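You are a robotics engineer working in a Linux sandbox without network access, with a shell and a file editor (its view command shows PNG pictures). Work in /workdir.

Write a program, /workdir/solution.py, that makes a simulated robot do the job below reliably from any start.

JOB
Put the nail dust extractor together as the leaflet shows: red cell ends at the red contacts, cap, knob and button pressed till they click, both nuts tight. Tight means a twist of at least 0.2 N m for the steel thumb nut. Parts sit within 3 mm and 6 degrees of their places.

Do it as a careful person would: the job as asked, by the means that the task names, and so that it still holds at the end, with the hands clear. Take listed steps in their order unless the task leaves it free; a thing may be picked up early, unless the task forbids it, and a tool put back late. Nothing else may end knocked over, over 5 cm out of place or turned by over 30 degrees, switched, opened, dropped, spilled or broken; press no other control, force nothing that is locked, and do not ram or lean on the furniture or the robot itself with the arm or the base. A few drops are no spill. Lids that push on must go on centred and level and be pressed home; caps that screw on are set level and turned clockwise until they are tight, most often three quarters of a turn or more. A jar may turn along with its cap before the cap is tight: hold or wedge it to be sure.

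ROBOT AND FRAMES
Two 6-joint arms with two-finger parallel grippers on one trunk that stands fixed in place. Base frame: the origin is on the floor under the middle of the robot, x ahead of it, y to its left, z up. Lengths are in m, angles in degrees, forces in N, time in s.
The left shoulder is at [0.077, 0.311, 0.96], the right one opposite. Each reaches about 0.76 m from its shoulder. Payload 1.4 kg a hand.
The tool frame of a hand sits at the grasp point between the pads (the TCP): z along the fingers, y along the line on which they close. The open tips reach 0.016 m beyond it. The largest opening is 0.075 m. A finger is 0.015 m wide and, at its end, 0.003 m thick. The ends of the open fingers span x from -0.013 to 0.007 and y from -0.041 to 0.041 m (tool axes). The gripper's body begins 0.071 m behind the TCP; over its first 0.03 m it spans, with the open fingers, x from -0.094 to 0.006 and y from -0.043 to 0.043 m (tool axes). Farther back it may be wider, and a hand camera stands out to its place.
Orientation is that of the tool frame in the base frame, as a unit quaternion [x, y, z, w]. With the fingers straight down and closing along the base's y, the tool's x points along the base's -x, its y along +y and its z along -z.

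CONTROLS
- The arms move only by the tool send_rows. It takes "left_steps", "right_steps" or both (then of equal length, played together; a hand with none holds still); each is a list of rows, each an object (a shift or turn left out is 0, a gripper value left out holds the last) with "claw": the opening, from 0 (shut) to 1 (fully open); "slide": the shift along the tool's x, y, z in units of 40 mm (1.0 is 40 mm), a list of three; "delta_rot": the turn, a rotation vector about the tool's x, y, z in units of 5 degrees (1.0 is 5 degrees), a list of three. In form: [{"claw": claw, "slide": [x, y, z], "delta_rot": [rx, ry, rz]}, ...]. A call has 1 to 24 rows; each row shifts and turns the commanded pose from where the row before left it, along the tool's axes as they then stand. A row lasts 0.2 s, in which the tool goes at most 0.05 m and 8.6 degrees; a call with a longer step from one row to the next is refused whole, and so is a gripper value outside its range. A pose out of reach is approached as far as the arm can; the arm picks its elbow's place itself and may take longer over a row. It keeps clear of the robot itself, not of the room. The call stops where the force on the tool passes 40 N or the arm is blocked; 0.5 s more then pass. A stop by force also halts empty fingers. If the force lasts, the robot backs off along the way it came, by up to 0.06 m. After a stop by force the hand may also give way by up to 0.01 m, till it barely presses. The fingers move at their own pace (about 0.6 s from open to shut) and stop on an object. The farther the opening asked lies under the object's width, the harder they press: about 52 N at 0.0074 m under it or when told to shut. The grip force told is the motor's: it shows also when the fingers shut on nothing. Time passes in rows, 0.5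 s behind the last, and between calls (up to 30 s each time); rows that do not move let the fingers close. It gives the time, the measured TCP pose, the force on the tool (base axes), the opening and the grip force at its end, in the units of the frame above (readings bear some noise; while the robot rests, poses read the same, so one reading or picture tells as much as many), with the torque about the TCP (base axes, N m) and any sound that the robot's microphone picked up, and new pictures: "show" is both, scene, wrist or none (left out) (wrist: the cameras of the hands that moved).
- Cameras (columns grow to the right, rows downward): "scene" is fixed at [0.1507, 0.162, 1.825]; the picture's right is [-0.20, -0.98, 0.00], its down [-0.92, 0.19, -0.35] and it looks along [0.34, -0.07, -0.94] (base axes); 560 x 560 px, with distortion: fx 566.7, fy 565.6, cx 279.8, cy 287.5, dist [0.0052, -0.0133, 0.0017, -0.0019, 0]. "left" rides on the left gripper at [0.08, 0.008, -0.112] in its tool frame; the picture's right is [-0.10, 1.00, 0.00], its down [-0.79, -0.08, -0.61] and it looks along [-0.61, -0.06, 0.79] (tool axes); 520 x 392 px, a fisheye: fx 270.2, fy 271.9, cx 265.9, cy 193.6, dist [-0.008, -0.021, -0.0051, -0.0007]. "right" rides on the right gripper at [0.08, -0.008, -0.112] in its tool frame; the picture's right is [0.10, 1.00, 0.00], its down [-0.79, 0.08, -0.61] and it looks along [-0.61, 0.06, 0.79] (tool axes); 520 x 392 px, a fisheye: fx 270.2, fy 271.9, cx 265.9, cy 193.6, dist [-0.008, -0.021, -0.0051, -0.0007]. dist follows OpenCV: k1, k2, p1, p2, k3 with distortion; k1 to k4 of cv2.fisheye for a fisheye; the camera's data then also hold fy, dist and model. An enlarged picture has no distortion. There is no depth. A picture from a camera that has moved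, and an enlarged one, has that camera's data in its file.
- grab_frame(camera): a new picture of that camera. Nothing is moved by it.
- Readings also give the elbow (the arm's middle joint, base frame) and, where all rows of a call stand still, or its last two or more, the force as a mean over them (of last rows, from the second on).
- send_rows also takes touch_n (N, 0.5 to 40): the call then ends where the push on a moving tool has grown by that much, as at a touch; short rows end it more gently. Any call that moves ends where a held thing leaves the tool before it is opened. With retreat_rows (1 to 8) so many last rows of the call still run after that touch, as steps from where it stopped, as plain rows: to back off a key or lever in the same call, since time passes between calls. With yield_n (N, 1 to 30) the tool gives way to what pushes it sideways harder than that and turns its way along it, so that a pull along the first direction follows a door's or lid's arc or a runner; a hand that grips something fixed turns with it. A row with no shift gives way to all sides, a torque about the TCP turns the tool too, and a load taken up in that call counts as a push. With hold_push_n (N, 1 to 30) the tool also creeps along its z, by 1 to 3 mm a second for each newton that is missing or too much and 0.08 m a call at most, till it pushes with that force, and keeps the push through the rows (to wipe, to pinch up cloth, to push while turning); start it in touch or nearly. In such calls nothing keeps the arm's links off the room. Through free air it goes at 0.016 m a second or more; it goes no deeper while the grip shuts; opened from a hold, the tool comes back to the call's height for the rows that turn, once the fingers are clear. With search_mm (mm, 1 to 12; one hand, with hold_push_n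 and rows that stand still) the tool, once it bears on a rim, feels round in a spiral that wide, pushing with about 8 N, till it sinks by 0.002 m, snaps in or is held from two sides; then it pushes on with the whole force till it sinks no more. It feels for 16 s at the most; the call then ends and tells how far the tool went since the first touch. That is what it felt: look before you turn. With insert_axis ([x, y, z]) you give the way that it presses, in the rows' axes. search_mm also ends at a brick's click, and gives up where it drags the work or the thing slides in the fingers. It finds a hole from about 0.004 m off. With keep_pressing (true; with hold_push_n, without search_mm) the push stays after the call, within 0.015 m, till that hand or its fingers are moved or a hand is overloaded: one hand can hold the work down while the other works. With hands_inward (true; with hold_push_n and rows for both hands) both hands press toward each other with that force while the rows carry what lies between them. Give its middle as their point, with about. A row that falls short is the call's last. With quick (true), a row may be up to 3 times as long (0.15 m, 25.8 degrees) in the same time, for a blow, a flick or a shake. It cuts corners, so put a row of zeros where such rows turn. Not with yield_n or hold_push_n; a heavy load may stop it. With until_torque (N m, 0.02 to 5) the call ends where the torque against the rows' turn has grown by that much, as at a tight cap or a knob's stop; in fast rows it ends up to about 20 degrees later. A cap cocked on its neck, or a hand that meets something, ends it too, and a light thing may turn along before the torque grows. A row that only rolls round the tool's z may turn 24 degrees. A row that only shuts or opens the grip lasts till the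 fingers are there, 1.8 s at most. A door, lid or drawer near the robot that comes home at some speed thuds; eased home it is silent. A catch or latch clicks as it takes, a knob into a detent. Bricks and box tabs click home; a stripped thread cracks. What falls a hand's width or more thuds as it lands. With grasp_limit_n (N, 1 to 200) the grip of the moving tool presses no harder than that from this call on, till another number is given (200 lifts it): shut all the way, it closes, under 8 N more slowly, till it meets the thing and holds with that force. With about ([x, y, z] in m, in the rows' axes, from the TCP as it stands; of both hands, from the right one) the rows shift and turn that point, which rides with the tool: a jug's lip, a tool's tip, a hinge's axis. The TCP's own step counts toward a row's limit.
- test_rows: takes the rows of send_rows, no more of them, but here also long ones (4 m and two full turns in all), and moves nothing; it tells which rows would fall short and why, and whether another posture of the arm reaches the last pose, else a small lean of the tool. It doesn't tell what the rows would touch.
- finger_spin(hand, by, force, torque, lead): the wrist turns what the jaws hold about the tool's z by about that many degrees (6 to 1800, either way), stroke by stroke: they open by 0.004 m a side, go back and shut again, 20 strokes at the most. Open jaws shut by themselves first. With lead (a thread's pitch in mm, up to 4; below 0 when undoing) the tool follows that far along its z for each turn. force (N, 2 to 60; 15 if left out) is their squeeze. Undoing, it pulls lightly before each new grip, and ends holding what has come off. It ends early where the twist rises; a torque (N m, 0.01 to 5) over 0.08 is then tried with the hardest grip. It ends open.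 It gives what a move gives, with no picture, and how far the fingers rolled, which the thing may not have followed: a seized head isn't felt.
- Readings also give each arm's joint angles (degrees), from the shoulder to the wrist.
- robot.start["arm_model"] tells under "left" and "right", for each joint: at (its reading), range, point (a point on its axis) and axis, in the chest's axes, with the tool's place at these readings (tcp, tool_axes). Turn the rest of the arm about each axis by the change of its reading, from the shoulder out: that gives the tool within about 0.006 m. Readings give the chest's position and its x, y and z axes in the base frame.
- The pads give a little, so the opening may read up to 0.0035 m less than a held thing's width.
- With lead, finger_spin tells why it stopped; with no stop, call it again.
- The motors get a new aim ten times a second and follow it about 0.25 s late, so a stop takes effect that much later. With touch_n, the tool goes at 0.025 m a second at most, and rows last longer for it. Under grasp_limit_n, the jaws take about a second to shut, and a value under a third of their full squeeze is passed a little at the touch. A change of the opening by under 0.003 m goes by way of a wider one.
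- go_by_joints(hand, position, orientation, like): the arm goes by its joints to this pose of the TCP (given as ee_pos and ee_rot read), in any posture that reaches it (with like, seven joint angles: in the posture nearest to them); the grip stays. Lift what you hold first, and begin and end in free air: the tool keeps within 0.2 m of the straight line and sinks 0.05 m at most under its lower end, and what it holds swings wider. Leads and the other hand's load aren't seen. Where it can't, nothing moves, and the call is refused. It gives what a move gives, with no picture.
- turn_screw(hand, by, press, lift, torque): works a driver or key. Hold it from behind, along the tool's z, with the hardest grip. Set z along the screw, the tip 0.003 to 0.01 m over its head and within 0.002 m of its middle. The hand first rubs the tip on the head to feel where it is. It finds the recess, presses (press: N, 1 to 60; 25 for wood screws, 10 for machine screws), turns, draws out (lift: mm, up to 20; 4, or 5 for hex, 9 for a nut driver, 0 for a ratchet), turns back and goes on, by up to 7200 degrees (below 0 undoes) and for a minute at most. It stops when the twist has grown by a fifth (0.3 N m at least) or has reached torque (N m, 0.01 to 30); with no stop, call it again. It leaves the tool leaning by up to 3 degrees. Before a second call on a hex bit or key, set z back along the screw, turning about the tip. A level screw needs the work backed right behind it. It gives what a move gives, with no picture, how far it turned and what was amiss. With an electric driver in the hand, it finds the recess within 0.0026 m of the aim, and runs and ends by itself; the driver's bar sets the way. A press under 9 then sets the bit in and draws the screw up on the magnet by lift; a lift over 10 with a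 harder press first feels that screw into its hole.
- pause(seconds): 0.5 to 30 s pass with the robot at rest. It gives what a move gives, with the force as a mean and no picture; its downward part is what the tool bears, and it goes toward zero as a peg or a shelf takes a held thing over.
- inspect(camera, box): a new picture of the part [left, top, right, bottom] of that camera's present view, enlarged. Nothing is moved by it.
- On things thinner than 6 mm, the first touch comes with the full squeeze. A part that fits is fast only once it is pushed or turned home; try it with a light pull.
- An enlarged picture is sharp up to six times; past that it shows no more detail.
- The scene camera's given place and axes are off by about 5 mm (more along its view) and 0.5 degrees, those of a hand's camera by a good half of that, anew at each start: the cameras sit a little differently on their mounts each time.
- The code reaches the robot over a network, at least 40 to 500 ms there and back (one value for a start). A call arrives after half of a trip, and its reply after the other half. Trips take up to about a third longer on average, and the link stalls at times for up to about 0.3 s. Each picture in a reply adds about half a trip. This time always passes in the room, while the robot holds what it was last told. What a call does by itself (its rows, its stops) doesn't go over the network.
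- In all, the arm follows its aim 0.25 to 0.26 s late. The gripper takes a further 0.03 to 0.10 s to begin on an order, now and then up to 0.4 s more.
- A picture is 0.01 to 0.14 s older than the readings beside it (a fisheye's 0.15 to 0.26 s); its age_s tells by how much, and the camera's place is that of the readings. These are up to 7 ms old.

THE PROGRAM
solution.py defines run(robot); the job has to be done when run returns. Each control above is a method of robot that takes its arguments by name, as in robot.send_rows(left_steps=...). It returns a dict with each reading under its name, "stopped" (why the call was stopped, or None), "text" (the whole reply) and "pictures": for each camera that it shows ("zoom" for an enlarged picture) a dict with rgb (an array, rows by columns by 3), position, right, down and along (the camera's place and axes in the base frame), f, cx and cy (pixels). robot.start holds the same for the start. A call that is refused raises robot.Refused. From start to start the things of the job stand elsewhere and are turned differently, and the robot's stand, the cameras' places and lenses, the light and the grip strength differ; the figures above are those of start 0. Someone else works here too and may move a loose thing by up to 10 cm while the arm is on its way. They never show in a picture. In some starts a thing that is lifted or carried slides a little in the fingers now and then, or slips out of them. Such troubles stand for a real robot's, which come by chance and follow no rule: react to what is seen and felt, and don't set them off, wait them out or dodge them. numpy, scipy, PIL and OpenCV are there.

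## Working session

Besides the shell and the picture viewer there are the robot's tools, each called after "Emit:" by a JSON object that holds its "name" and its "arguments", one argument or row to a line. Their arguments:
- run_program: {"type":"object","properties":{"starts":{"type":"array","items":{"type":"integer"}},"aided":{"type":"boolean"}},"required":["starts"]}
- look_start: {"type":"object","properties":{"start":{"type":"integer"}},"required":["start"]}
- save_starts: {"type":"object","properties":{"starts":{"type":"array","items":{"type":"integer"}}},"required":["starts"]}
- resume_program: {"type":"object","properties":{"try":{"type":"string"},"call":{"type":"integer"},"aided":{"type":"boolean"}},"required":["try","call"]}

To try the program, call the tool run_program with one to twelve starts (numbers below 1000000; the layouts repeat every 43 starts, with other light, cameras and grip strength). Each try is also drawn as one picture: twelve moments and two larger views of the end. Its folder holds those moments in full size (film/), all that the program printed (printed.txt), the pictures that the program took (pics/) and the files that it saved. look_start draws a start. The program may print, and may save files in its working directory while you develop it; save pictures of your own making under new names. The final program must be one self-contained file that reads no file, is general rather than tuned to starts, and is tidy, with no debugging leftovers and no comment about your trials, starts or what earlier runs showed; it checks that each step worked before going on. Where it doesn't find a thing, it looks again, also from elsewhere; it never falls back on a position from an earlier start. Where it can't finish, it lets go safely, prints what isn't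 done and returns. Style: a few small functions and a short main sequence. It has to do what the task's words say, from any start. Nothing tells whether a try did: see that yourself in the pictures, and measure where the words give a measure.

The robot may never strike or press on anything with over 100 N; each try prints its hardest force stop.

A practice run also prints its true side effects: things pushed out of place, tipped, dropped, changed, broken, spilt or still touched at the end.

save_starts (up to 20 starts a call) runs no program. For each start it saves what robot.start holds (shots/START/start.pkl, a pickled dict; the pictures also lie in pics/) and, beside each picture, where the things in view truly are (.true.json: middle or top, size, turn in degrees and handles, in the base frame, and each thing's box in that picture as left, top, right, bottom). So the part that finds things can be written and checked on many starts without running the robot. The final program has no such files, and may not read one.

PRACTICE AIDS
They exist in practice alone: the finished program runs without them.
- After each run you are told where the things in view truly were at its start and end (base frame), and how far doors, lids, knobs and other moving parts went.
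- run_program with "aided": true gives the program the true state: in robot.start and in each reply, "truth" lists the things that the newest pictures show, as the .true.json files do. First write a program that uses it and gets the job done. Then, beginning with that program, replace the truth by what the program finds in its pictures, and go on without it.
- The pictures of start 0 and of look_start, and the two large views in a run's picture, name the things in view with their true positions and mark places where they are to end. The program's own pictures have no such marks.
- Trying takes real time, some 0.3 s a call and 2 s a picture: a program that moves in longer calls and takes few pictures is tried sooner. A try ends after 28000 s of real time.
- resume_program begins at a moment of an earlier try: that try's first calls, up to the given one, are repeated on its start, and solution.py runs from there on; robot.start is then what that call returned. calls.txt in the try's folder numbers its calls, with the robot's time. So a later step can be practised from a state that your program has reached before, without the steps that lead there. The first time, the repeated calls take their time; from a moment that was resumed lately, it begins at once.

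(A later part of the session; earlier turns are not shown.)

View /tmp/m.png

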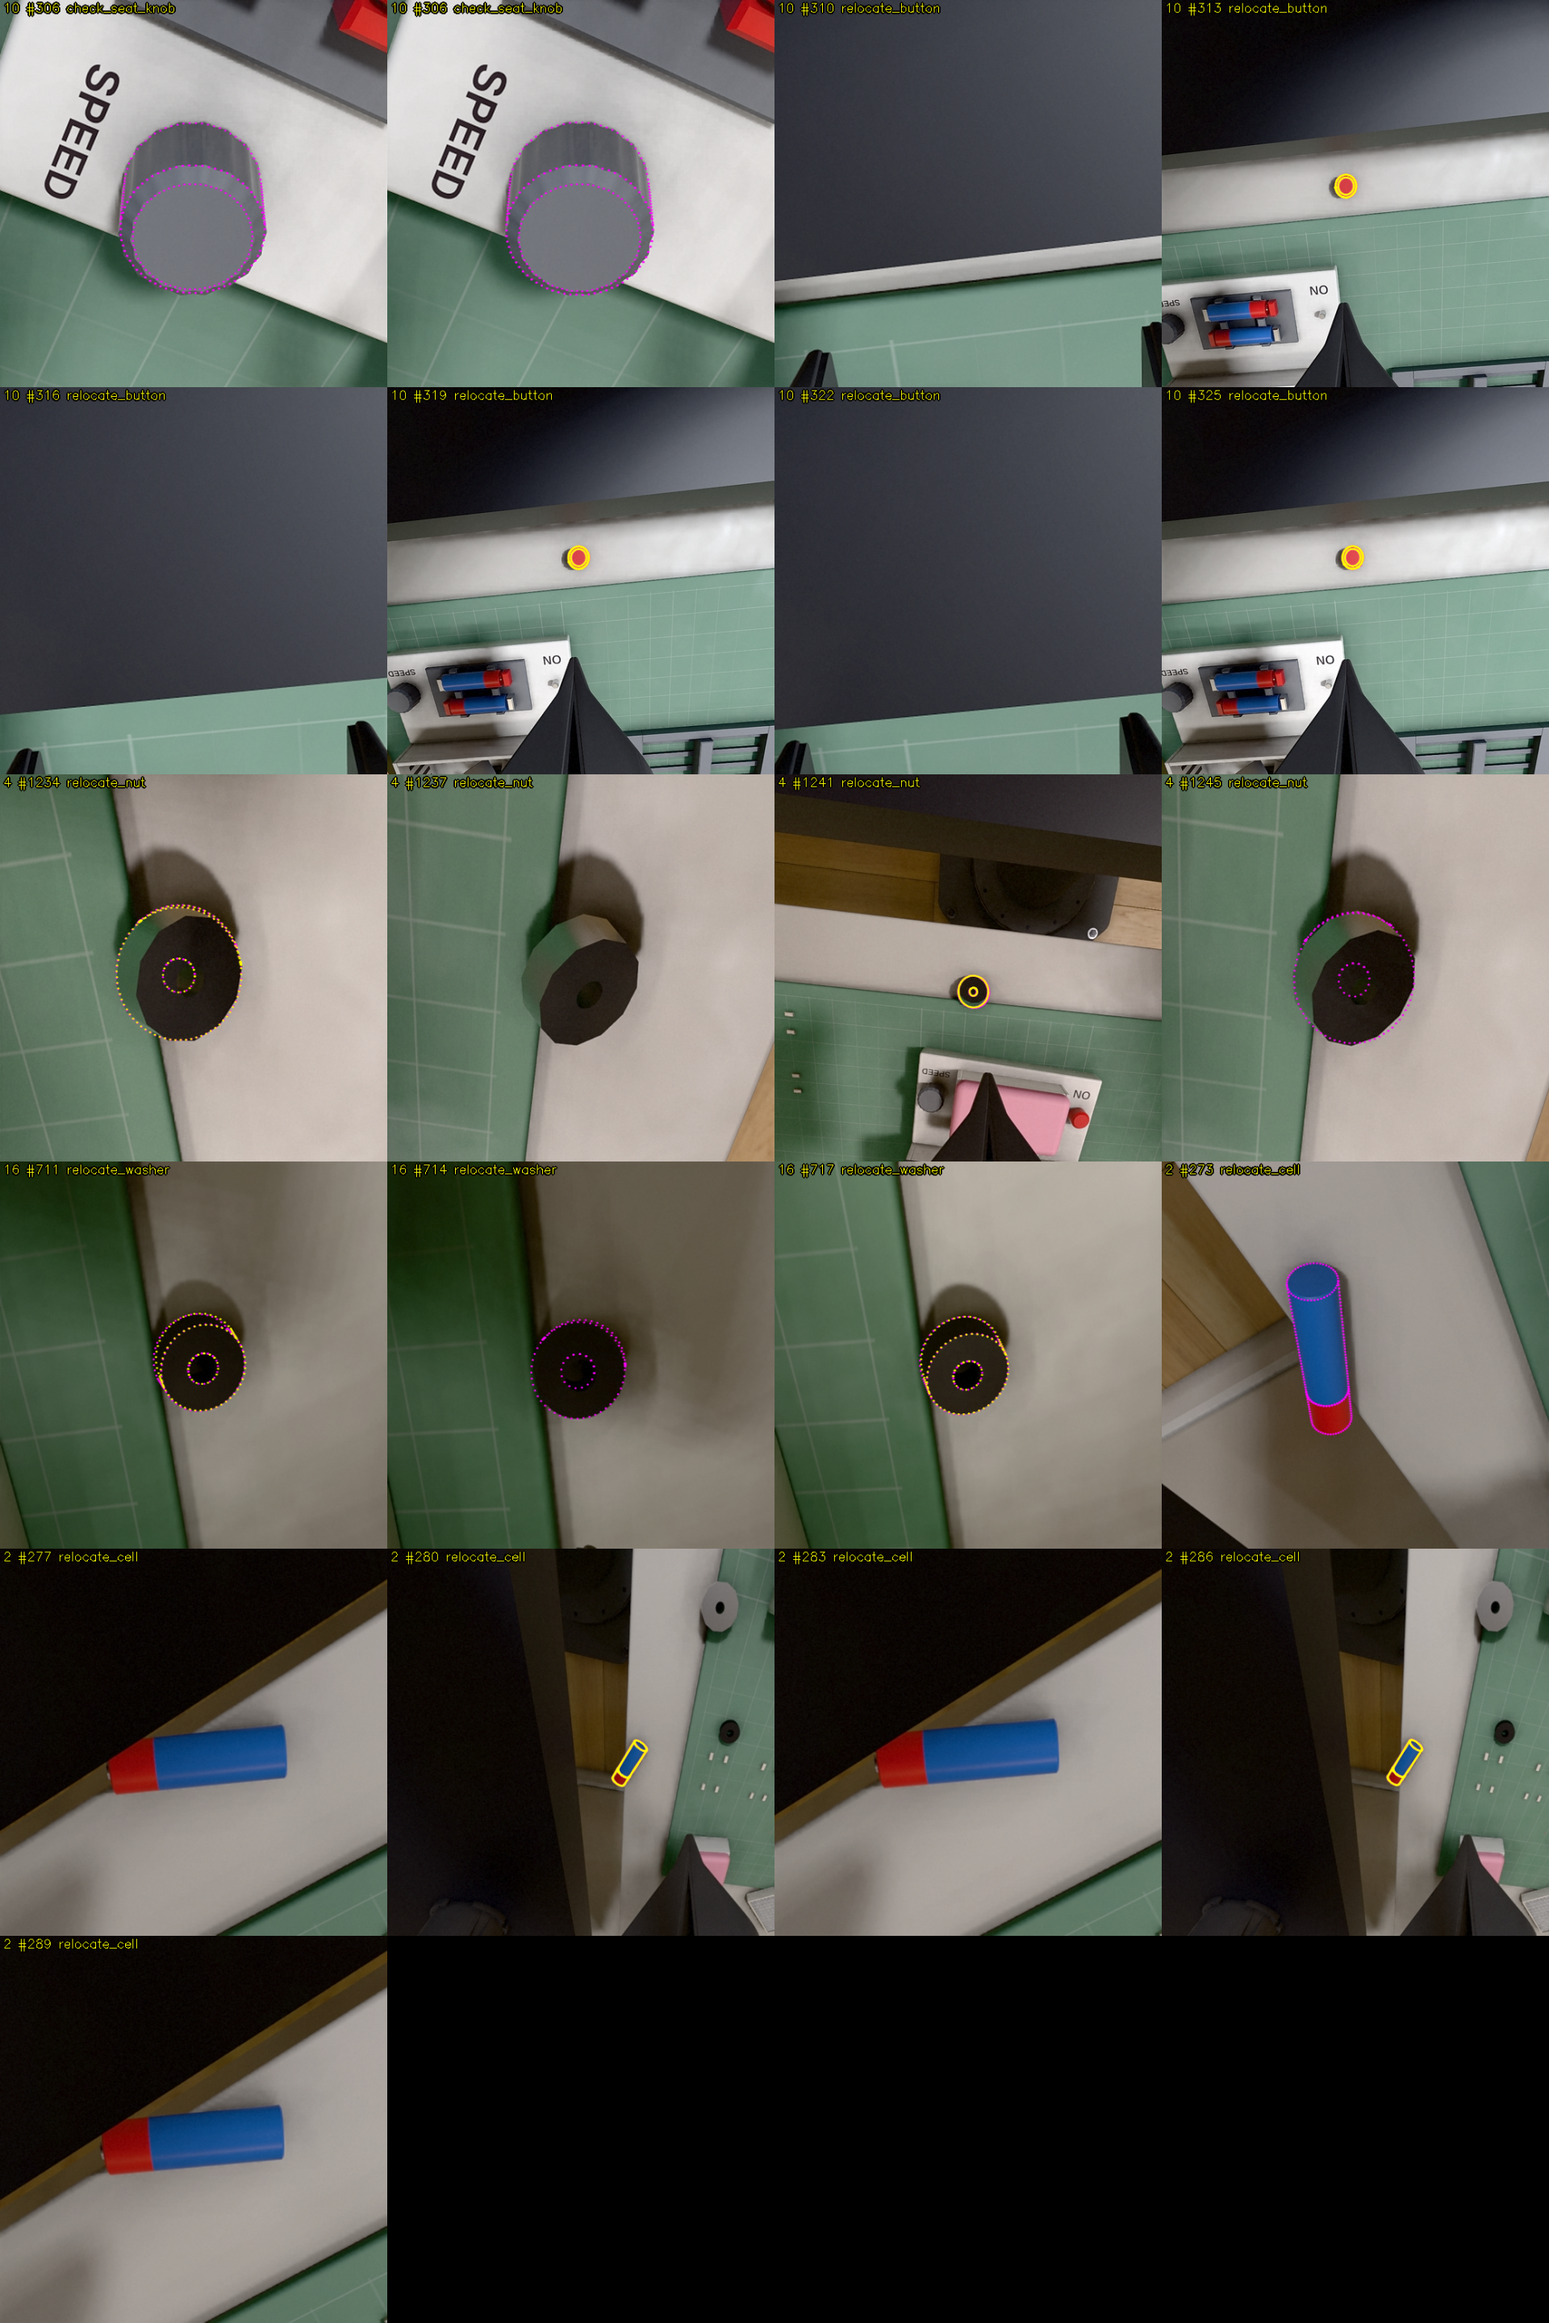

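```bash
cd /workdir; wc -l src/*.py; cat src/a_geometry.py src/ab_dbg.py src/b_vision.py
```

```text
  154 src/a_geometry.py
   61 src/ab_dbg.py
  237 src/b_vision.py
  171 src/c_models.py
   89 src/cb_find.py
  263 src/d_arm.py
  203 src/e_bench.py
  272 src/f_plan.py
  174 src/g_move.py
  152 src/h_fit.py
   94 src/i_nut.py
  105 src/z_main.py
 1975 total
"""Assembles the nail dust extractor.

Shape models are fitted to the edges in the hand cameras' pictures. The housing doubles as the
target on which the arms are calibrated. Poses are 4 x 4 matrices in m; models are written in mm.
"""
from collections import namedtuple
from contextlib import suppress
from copy import copy
from dataclasses import dataclass
from functools import cached_property, lru_cache
from itertools import islice, product, takewhile

import cv2
import numpy as np
from numpy.linalg import inv, norm
from scipy.spatial.transform import Rotation

MM, DEG = 0.001, np.pi / 180


class Trouble(Exception):
    """A step has not worked."""


# ---------------------------------------------------------------- geometry

def rot(x=0.0, y=0.0, z=0.0):
    return cv2.Rodrigues(np.array([x, y, z], float))[0]


def rotvec(R):
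    return Rotation.from_matrix(R).as_rotvec()


def frame(place=(0, 0, 0), R=None):
    T = np.eye(4)
    T[:3, 3] = place
    if R is not None:
        T[:3, :3] = R
    return T


def spot(x=0, y=0, z=0, yaw=0):
    """A level pose, in mm and degrees."""
    return frame(np.array([x, y, z]) * MM, rot(z=yaw * DEG))


def apply(T, points):
    return points @ T[:3, :3].T + T[:3, 3]


def unit(v):
    return v / (norm(v, axis=-1, keepdims=True) + 1e-12)


def moved(T, step):
    return frame(T[:3, 3] + step[:3], rot(*step[3:]) @ T[:3, :3])


def raised(T, height):
    return frame((0, 0, height)) @ T


def offset(T, origin):
    """The shift and turn that take the origin to T."""
    return np.r_[T[:3, 3] - origin[:3, 3], rotvec(T[:3, :3] @ origin[:3, :3].T)]


def yaw_of(T):
    return np.arctan2(T[1, 0] - T[0, 1], T[0, 0] + T[1, 1])


def tilt_of(T):
    return np.arccos(np.clip(T[2, 2], -1, 1))


def spread(shift, turn):
    """The covariance of a pose, from standard deviations in mm and degrees."""
    return np.diag(np.r_[np.broadcast_to(shift, 3) * MM, np.broadcast_to(turn, 3) * DEG] ** 2)


# ---------------------------------------------------------------- kinematics

DOWN = np.diag([-1.0, 1.0, -1.0])
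SIGN = {"left": 1, "right": -1}
BASE = {side: np.array([0.06, 0.3 * sign, 0.96]) for side, sign in SIGN.items()}
UPPER, FORE, BEND = 0.264, np.hypot(0.245, 0.06), np.arctan2(0.06, 0.245)
WRIST = np.array([0.044, 0, 0.1663])
LOW = np.array([-140, -80, 30, -86, -80, -116]) * DEG
HIGH = np.array([140, 112, 170, 86, 80, 116]) * DEG


def pitches(q):
    """How far the upper arm, the forearm and the wrist lean from the vertical."""
    return np.cumsum(q[..., 1:4], axis=-1) - [0, BEND, 0]


def forward(side, q):
    """The tool's pose; q holds yaw, shoulder, elbow, wrist, lean and roll."""
    turn, pitch, links = rot(z=q[0]), pitches(q), np.array([UPPER, FORE, 0.074])
    R = turn @ rot(y=pitch[2] - np.pi) @ rot(x=q[4]) @ rot(z=q[5]) @ DOWN
    return frame(BASE[side] + turn @ [0.02 + links @ np.sin(pitch), 0, links @ np.cos(pitch)] + R @ WRIST, R)


def inverse(side, T):
    """The joint angles for a pose, or for each of a row of poses."""
    x, y, z = (T[..., :3, 3] - T[..., :3, :3] @ WRIST - BASE[side]).T
    yaw, (ahead, left, up) = np.arctan2(y, x), np.moveaxis((T[..., :3, :3] @ DOWN).T, 1, 0)
    out, across = np.cos(yaw) * ahead + np.sin(yaw) * left, np.cos(yaw) * left - np.sin(yaw) * ahead
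    pitch, lean, roll = np.arctan2(out[2], up[2]), -np.arcsin(across[2]), np.arctan2(across[0], across[1])
    r, h = np.hypot(x, y) - 0.02 + 0.074 * np.sin(pitch), z + 0.074 * np.cos(pitch)
    e = np.arccos(np.clip((r * r + h * h - UPPER ** 2 - FORE ** 2) / (2 * UPPER * FORE), -1, 1))
    a = np.arctan2(r, h) - np.arctan2(FORE * np.sin(e), UPPER + FORE * np.cos(e))
    return np.array([yaw, a, e + BEND, pitch + np.pi - a - e - BEND, lean, roll]).T


def derivative(pose_at, x):
    """How a pose shifts and turns with each of its parameters."""
    T = pose_at(x)
    return np.array([offset(pose_at(x + 1e-5 * e), T) / 1e-5 for e in np.eye(len(x))]).T


def leeway(q):
    """The angle by which the joints keep inside their ranges."""
    return np.minimum(q - LOW, HIGH - q).min(-1)


def body_gap(T, opening):
    """How near the hand, open by so many mm, comes to the robot's deck and to the feet of its arms."""
    fingers = [[x, s * (opening / 2 + y), z, 4] for s in (1, -1) for x, y, z in ((3, 18, -64), (3, 18, -45), (-56, 18, -45), (0, 4, 0))]
    balls = np.array([[87, 0, -120, 22], [-79, 0, -86, 44], [-43, 0, -199, 47], [0, 44, -80, 4], [0, -44, -80, 4], *fingers]) * MM
    x, y, z = apply(T, balls[:, :3]).T
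    deck = norm(np.maximum([x - 0.162, np.abs(y) - 0.438, z - 0.856, 0.777 - z], 0), axis=0)
    foot = norm(np.maximum([np.hypot(x - 0.06, np.abs(y) - 0.3) - 0.055, z - 1.008], 0), axis=0)
    return (np.minimum(deck, foot) - balls[:, 3]).min()


def hand_pose(place, yaw=0.0, tilt=0.0):
    """Fingers down, turned by yaw and then tilted away from their camera, in degrees."""
    return frame(place, rot(z=yaw * DEG) @ rot(y=-tilt * DEG) @ DOWN)


def read_pose(reading, side):
    return frame(reading[side + "_ee_pos"], Rotation.from_quat(reading[side + "_ee_rot"]).as_matrix())


def read_joints(reading, side):
    """The joint angles that agree best with both the angles and the pose that were read."""
    j, sign = np.array(reading[side + "_joint angles"]) * DEG, SIGN[side]
    q = np.array([-sign * j[0], j[1], j[3], j[4], sign * (j[5] - np.pi / 2), sign * j[6]])
    J = derivative(lambda x: forward(side, x), q)
    weighted = J.T @ inv(spread(0.1, 0.05))
    return q + np.linalg.solve(weighted @ J + np.eye(6) / (0.04 * DEG) ** 2,
                               weighted @ offset(read_pose(reading, side), forward(side, q)))
import sys, time, pickle, os
np.set_printoptions(precision=2, suppress=True, linewidth=200)
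U = np.array([1e3] * 3 + [1 / DEG] * 3)
LOG = {}
def note(*a):
    if LOG.get("robot") is None: return
    if "f" not in LOG: LOG["f"] = open("log.txt", "w", buffering=1)
    print("%d|%.0f" % (LOG["robot"]._n - 1, time.process_time()), *[("%.2f" % x if isinstance(x, (float, np.floating)) else x) for x in a], file=LOG["f"])
def keep(tag, view, items=(), **more):
    if LOG.get("robot") is None: return
    os.makedirs("views", exist_ok=True); LOG["n"] = LOG.get("n", 0) + 1
    name = "views/%03d_%s" % (LOG["n"], tag.replace(" ", "_"))
    cv2.imwrite(name + ".png", view.rgb[:, :, ::-1])
    ident = lambda s: getattr(s, "tag", None)
    pickle.dump(dict(f=view.f, c=view.centre, pose=view.pose, blockers=[(ident(s), T) for s, T in view.blockers], items=[(ident(s), T) for s, T in items], **more), open(name + ".pkl", "wb"))
    note("  kept", name)
T0 = time.time()
CFG = eval(open("/workdir/cfg.py").read())
def start_number(): return int(os.getcwd().split("start")[-1])
def wanted(step):
    names = CFG.get(start_number())
    return names is None or step.kind.name in names
def tell(r):
    for t in r.get("truth") or []:
        key = (t["name"], tuple(t["centre"]), t["yaw"], t["tilt"])
        if key not in LOG.setdefault("told", set()):
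            LOG["told"].add(key); note("TRUTH", *key, {k: v for k, v in t.items() if k not in ("name", "centre", "yaw", "tilt", "size", "box", "foot_top_z")} or "")
def trace(arm, r):
    if LOG.get("robot") is None: return
    if time.time() - T0 > 60 * CFG["minutes"]: note("GIVEN UP wall clock", r["time_s"]); raise SystemExit
    for line in r["text"].split("\n"):
        if not line.startswith(("time_s", "left_", "right_", "chest", "stop", "left joints", "right joints", "truth")) and line.strip(): note("TEXT", line[:300])
    if "t" not in LOG: LOG["t"] = open("trace.pkl", "wb")
    pickle.dump(dict(n=LOG["robot"]._n - 1, side=arm.side, aim=arm.aim, q=arm.q, r={k: v for k, v in r.items() if k not in ("pictures", "truth")}), LOG["t"]); LOG["t"].flush()
class Pk(pickle.Pickler):
    def persistent_id(self, o):
        if o is LOG["robot"]: return ("robot", 0)
        if isinstance(o, Kind): return ("kind", KINDS.index(o))
        if isinstance(o, Step): return ("step", STEPS.index(o))
        if isinstance(o, type) and o.__module__ == Pk.__module__: return ("cls", o.__name__)
class Uk(pickle.Unpickler):
    def persistent_load(self, p): return LOG["robot"] if p[0] == "robot" else KINDS[p[1]] if p[0] == "kind" else STEPS[p[1]] if p[0] == "step" else globals()[p[1]]
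def checkpoint(bench, step, **more):
    if LOG.get("robot") is None: return
    n = LOG["robot"]._n - 1 + LOG.get("base", 0); os.makedirs("ck", exist_ok=True)
    try:
        with open("ck/%d.pkl" % n, "wb") as f: Pk(f).dump(dict(bench=bench, step=step, **more))
    except Exception as e: note("no checkpoint", e)
    note("checkpoint", n)
def resumed(robot):
    if robot.start["time_s"] < 1: return None
    import glob
    for f in sorted(glob.glob("/workdir/runs/*_start%s/ck/*.pkl" % os.getcwd().split("start")[-1]), reverse=True):
        d = Uk(open(f, "rb")).load()
        if abs(max(a.reading["time_s"] for a in d["bench"].arms.values()) - robot.start["time_s"]) < 0.6:
            note("resumed", f, robot._n); LOG["more"] = d; return d["bench"]
    raise RuntimeError("no checkpoint at %s" % robot.start["time_s"])
def truths(robot, names=None):
    r = robot.grab_frame(camera="scene")
    for t in r.get("truth") or []:
        if names is None or any(n in t["name"] for n in names): note("TRUTH", t["name"], t.get("centre"), t.get("yaw"), t.get("tilt"), t.get("foot_top_z"))
# ---------------------------------------------------------------- shapes

def box(x, y, z0, z1, at=(0, 0), top=None):
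    """A block with half sides x, y (top: those of its upper face)."""
    signs = np.array([[1, 1], [-1, 1], [-1, -1], [1, -1]])
    return np.array([np.c_[signs * half + at, [z] * 4] for half, z in (((x, y), z0), (top or (x, y), z1))]) * MM


def drum(r, z0, z1, at=(0, 0), top=None, n=24):
    """A cylinder or a cone."""
    a = np.arange(n) * 2 * np.pi / n
    ring = np.c_[np.cos(a), np.sin(a)] * 2 / (1 + np.cos(np.pi / n))
    return np.array([np.c_[ring * s + at, [z] * n] for s, z in ((r, z0), (top or r, z1))]) * MM


def rim(x, y, inner_x, inner_y, z0, z1, at=(0, 0)):
    """Four walls round a rectangular opening."""
    return [wall for s in (1, -1) for wall in (
        box(x, (y - inner_y) / 2, z0, z1, (at[0], at[1] + s * (y + inner_y) / 2)),
        box((x - inner_x) / 2, y, z0, z1, (at[0] + s * (x + inner_x) / 2, at[1])))]


def hole(r, z, at=(0, 0)):
    """The outline of a hole in a top face."""
    return drum(r, z, z + 0.02, at, n=16)


class Shape:
    """Convex solids, each between two rings of corners, with points sampled along their edges."""

    def __init__(self, solids, spacing=2 * MM):
        self.solids, self.first, ends, faces, planes = solids, [], [], [], []
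        for low, high in solids:
            middle, nxt = (low + high).mean(0) / 2, np.roll(np.arange(len(low)), -1)
            anchors = np.vstack([low, low[0], high[0]])
            caps = [np.cross(ring[1] - ring[0], ring[2] - ring[1]) for ring in (low, high)]
            normals = unit(np.vstack([np.cross(high[nxt] - low, high - low[nxt]), *caps]) / MM ** 2)
            normals *= np.sign(np.sum(normals * (anchors - middle), 1))[:, None]
            sides, flat = normals[:-2], np.ones_like(low)
            self.first.append(sum(map(len, planes)))
            planes.append(np.c_[normals, np.sum(normals * anchors, 1)])
            ends += [np.stack(e, 1) for e in ((low, low[nxt]), (high, high[nxt]), (low[nxt], high[nxt]))]
            faces += [np.stack(f, 1) for f in ((sides, flat * normals[-2]), (sides, flat * normals[-1]), (sides, sides[nxt]))]
        self.planes, ends, faces = np.vstack(planes).astype(np.float32), np.vstack(ends), np.vstack(faces)
        run = ends[:, 1] - ends[:, 0]
        length = norm(run, axis=1)
        count = np.where(length > 0.3 * MM, np.maximum(1, np.round(length / spacing)), 0).astype(int)
        edge = np.repeat(np.arange(len(run)), count)
        share = np.concatenate([(np.arange(n) + 0.5) / n for n in count if n])
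        self.points, self.ways, self.faces = ends[edge, 0] + run[edge] * share[:, None], unit(run[edge]), faces[edge]
        self.sharp = np.sum(self.faces[:, 0] * self.faces[:, 1], 1) < 0.8
        self.hull = cv2.convexHull((self.points[:, :2] / MM).astype(np.float32))
        self.radius, self.height = norm(self.points[:, :2], axis=1).max(), self.points[:, 2].max()

    def heights(self, points):
        return points.astype(np.float32) @ self.planes[:, :3].T - self.planes[:, 3]

    def gap(self, points):
        """About how near the points come to the shape; below 0 where one is inside."""
        return np.maximum.reduceat(self.heights(points), self.first, axis=1).min()

    def hides(self, eye, points, grow=-0.1 * MM):
        """Which of the points lie behind a solid, seen from the eye."""
        rate = (eye - points).astype(np.float32) @ self.planes[:, :3].T + 1e-12
        t = (grow - self.heights(points)) / rate
        enter = np.maximum.reduceat(np.where(rate < 0, t, 0), self.first, axis=1)
        leave = np.minimum.reduceat(np.where(rate > 0, t, 1), self.first, axis=1)
        return np.any(np.maximum(enter, 0) < np.minimum(leave, 1), axis=1)

    def outline(self, eye):
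        """Indices of the edge points that face the eye."""
        front = np.einsum("nkj,nj->nk", self.faces, unit(eye - self.points)) > 0
        return np.flatnonzero((front[:, 0] != front[:, 1]) | (front.all(1) & self.sharp))


class Wire:
    """Lines that are in sight from wherever they are seen."""

    def __init__(self, lines):
        pieces = [pair for line in lines for pair in zip(line, line[1:])]
        self.points = np.vstack([np.linspace(a, b, 14)[1:-1] for a, b in pieces])
        self.ways = np.repeat([unit(b - a) for a, b in pieces], 12, axis=0)

    def hides(self, eye, points):
        return np.zeros(len(points), bool)

    def outline(self, eye):
        return np.arange(len(self.points))


# ---------------------------------------------------------------- pictures

def camera_pose(picture):
    u, _, v = np.linalg.svd(np.array([picture["right"], picture["down"], picture["along"]]).T)
    return frame(picture["position"], u @ v)


def sample(image, uv):
    return cv2.remap(image, uv.astype(np.float32), None, cv2.INTER_LINEAR, borderMode=cv2.BORDER_REPLICATE)


class View:
    """A picture without distortion, its camera's pose, and the (shape, pose) pairs in its way."""

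    def __init__(self, picture, pose, blockers=(), white=5.25):
        self.rgb, self.f, self.centre = picture["rgb"], picture["f"], np.array([picture["cx"], picture["cy"]])
        self.pose, self.eye, self.blockers, self.white = pose, pose[:3, 3], list(blockers), white

    @cached_property
    def smooth(self):
        return cv2.GaussianBlur(self.rgb.astype(np.float32) + 25, (0, 0), 1.0)

    def tones(self, points):
        return np.log(sample(self.smooth, self.project(points)[None])[0])

    def project(self, points):
        c = apply(inv(self.pose), points)
        return c[..., :2] / np.maximum(c[..., 2:], 1e-3) * self.f + self.centre

    def covers(self, points):
        uv = self.project(points)
        return np.all((uv > 3) & (uv < np.array(self.rgb.shape[1::-1]) - 4), -1)

    def blocked(self, points):
        hidden = np.zeros(len(points), bool)
        for shape, T in self.blockers:
            hidden |= shape.hides(apply(inv(T), self.eye), apply(inv(T), points), 0.7 * MM)
        return hidden

    def edges(self, shape, T, most=1400):
        """The shape's visible edge points, and the ways that the edges run there."""
        eye = apply(inv(T), self.eye)
        i = shape.outline(eye)
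        i = i[self.covers(apply(T, shape.points[i]))]
        i = i[::len(i) // most + 1]
        i = i[~shape.hides(eye, shape.points[i])]
        i = i[~self.blocked(apply(T, shape.points[i]))]
        return apply(T, shape.points[i]), shape.ways[i] @ T[:3, :3].T

    def peaks(self, uv, normal, span):
        """Offsets and strengths of the picture's edges along each normal."""
        s = np.arange(-span - 2, span + 3, dtype=np.float32)
        line, along = uv[:, None] + s[:, None] * normal[:, None], normal[:, None, ::-1] * [2, -2]
        a, b, c = (sample(self.smooth, line + k * along) for k in (-1, 0, 1))
        mean = (a + b + c) / 3
        slope, light = (mean[:, 2:] - mean[:, :-2]) / 2, mean[:, 2:-2]
        left, mid, right, across = (norm(d / light, axis=2) for d in (slope[:, :-2], slope[:, 1:-1], slope[:, 2:], (a - c)[:, 2:-2] / 4))
        clean = np.maximum(mid - 1.5 * across - 0.006, 0) * ((mid > left) & (mid >= right))
        shift = np.clip(0.5 * (right - left) / (2 * mid - left - right + 1e-9), -0.5, 0.5)
        return s[2:-2] + shift, clean / (clean + 0.03)

    def compare(self, shape, T, span):
        """For each visible edge point: its pixels per shift and turn, and the edges found near it."""
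        points, ways = self.edges(shape, T)
        if len(points) < 12:
            return None
        uv, c = self.project(points), apply(inv(self.pose), points)
        normal = unit(self.project(points + MM * ways) - uv)[:, ::-1] * [1, -1]
        rate = np.c_[normal, -np.sum(normal * c[:, :2], 1) / c[:, 2]] * (self.f / c[:, 2:]) @ self.pose[:3, :3].T
        return np.c_[rate, np.cross(points - T[:3, 3], rate)], *self.peaks(uv, normal, span)


@dataclass
class Fit:
    pose: np.ndarray
    support: float  # the share of the outline that the picture bears out
    cov: np.ndarray


def fit(shape, start, views, cov, widths=(8, 4, 2, 1.2), prior=None):
    """Refines a pose till the shape's edges lie on the pictures', in ever narrower bands of pixels."""
    T, prior, firm = start, start if prior is None else prior, inv(cov)
    for width in widths:
        found = [c for c in (view.compare(shape, T, int(2.5 * width + 3)) for view in views) if c]
        if not found:
            return Fit(start, 0.0, cov)
        J, places, strengths = map(np.concatenate, zip(*found))
        step = np.zeros(6)
        for _ in range(6):
            votes = strengths * np.exp(-0.5 * ((places - (J @ step)[:, None]) / width) ** 2)
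            total = votes.sum(1) + 1e-9
            trust = total / (total + 0.25)
            weight = trust / (width ** 2 * max(2, len(J) / 120))
            info = (J.T * weight) @ J + firm
            step = np.linalg.solve(info, J.T @ (weight * (votes * places).sum(1) / total) - firm @ offset(T, prior))
        T = moved(T, step)
    return Fit(T, trust.mean(), inv(info))


class Chart:
    """A picture laid out on a plane, as edge vectors of twice their normal's angle."""

    def __init__(self, view, plane, radius, cell):
        self.view, self.plane, self.cell, self.half = view, plane, cell, int(radius / cell)
        s = np.arange(-self.half, self.half + 1) * cell
        points = apply(plane, np.stack([*np.meshgrid(s, s), np.zeros((len(s), len(s)))], -1))
        blur = max(0.5, 0.5 * cell * view.f / norm(plane[:3, 3] - view.eye))
        tone = np.log(sample(cv2.GaussianBlur(view.rgb.astype(np.float32), (0, 0), blur), view.project(points)) + 25)
        gx, gy = (cv2.Sobel(tone, -1, *k, scale=1 / 8) for k in ((1, 0), (0, 1)))
        edges = np.dstack([np.sum(gx * gx - gy * gy, 2), np.sum(2 * gx * gy, 2)])
        edges *= view.covers(points)[..., None] / (norm(edges, axis=2, keepdims=True) + 0.05 ** 2)
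        self.edges = cv2.GaussianBlur(edges, (0, 0), 0.8)

    def flatten(self, points):
        eye, points = apply(inv(self.plane), self.view.eye), apply(inv(self.plane), points)
        return (eye + (points - eye) * eye[2] / (eye[2] - points[:, 2:]))[:, :2] / self.cell

    def matches(self, points, ways, most=1):
        """The best (score, shift) pairs for an outline that may slide over the plane."""
        flat = self.flatten(points)
        x, y = unit(self.flatten(points + MM * ways) - flat).T
        half = int(np.abs(flat).max(initial=0)) + 1
        if len(points) < 12 or half >= self.half:
            return []
        stencil = np.zeros((2 * half + 1, 2 * half + 1, 2), np.float32)
        np.add.at(stencil, tuple(np.round(flat).astype(int).T[::-1] + half), np.c_[y * y - x * x, -2 * x * y] / len(flat))
        scores = cv2.matchTemplate(self.edges, stencil, cv2.TM_CCORR)
        v, u = np.nonzero(scores == cv2.dilate(scores, np.ones((9, 9))))
        return [(scores[v[i], u[i]], self.plane[:3, :2] @ (np.array([u[i], v[i]]) + half - self.half) * self.cell)
                for i in np.argsort(-scores[v, u])[:most]]


def search(shape, poses, chart, most=1):
    """The (score, pose) pairs of the poses slid to where they match the chart best, the best first."""
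    found = [(score, frame(shift) @ T) for T in poses for score, shift in chart.matches(*chart.view.edges(shape, T), most)]
    return sorted(found, key=lambda pair: -pair[0])


def refit(shape, guess, view, centre, size, reach, cov, rolls=(0,)):
    """Fits a pose after finding where within reach, across the line of sight, the shape shows."""
    axis = unit(view.eye - centre)
    across = unit(np.cross(view.pose[:3, 1], axis))
    plane = frame(centre, np.array([across, np.cross(axis, across), axis]).T)
    poses = [plane @ spot(yaw=roll) @ inv(plane) @ guess for roll in rolls]
    found = search(shape, poses, Chart(view, plane, size + reach, size / 70))
    fits = [fit(shape, T, [view], cov, prior=guess) for _, T in found[:2]]
    return max(fits, key=lambda f: f.support, default=Fit(guess, 0.0, cov))
```

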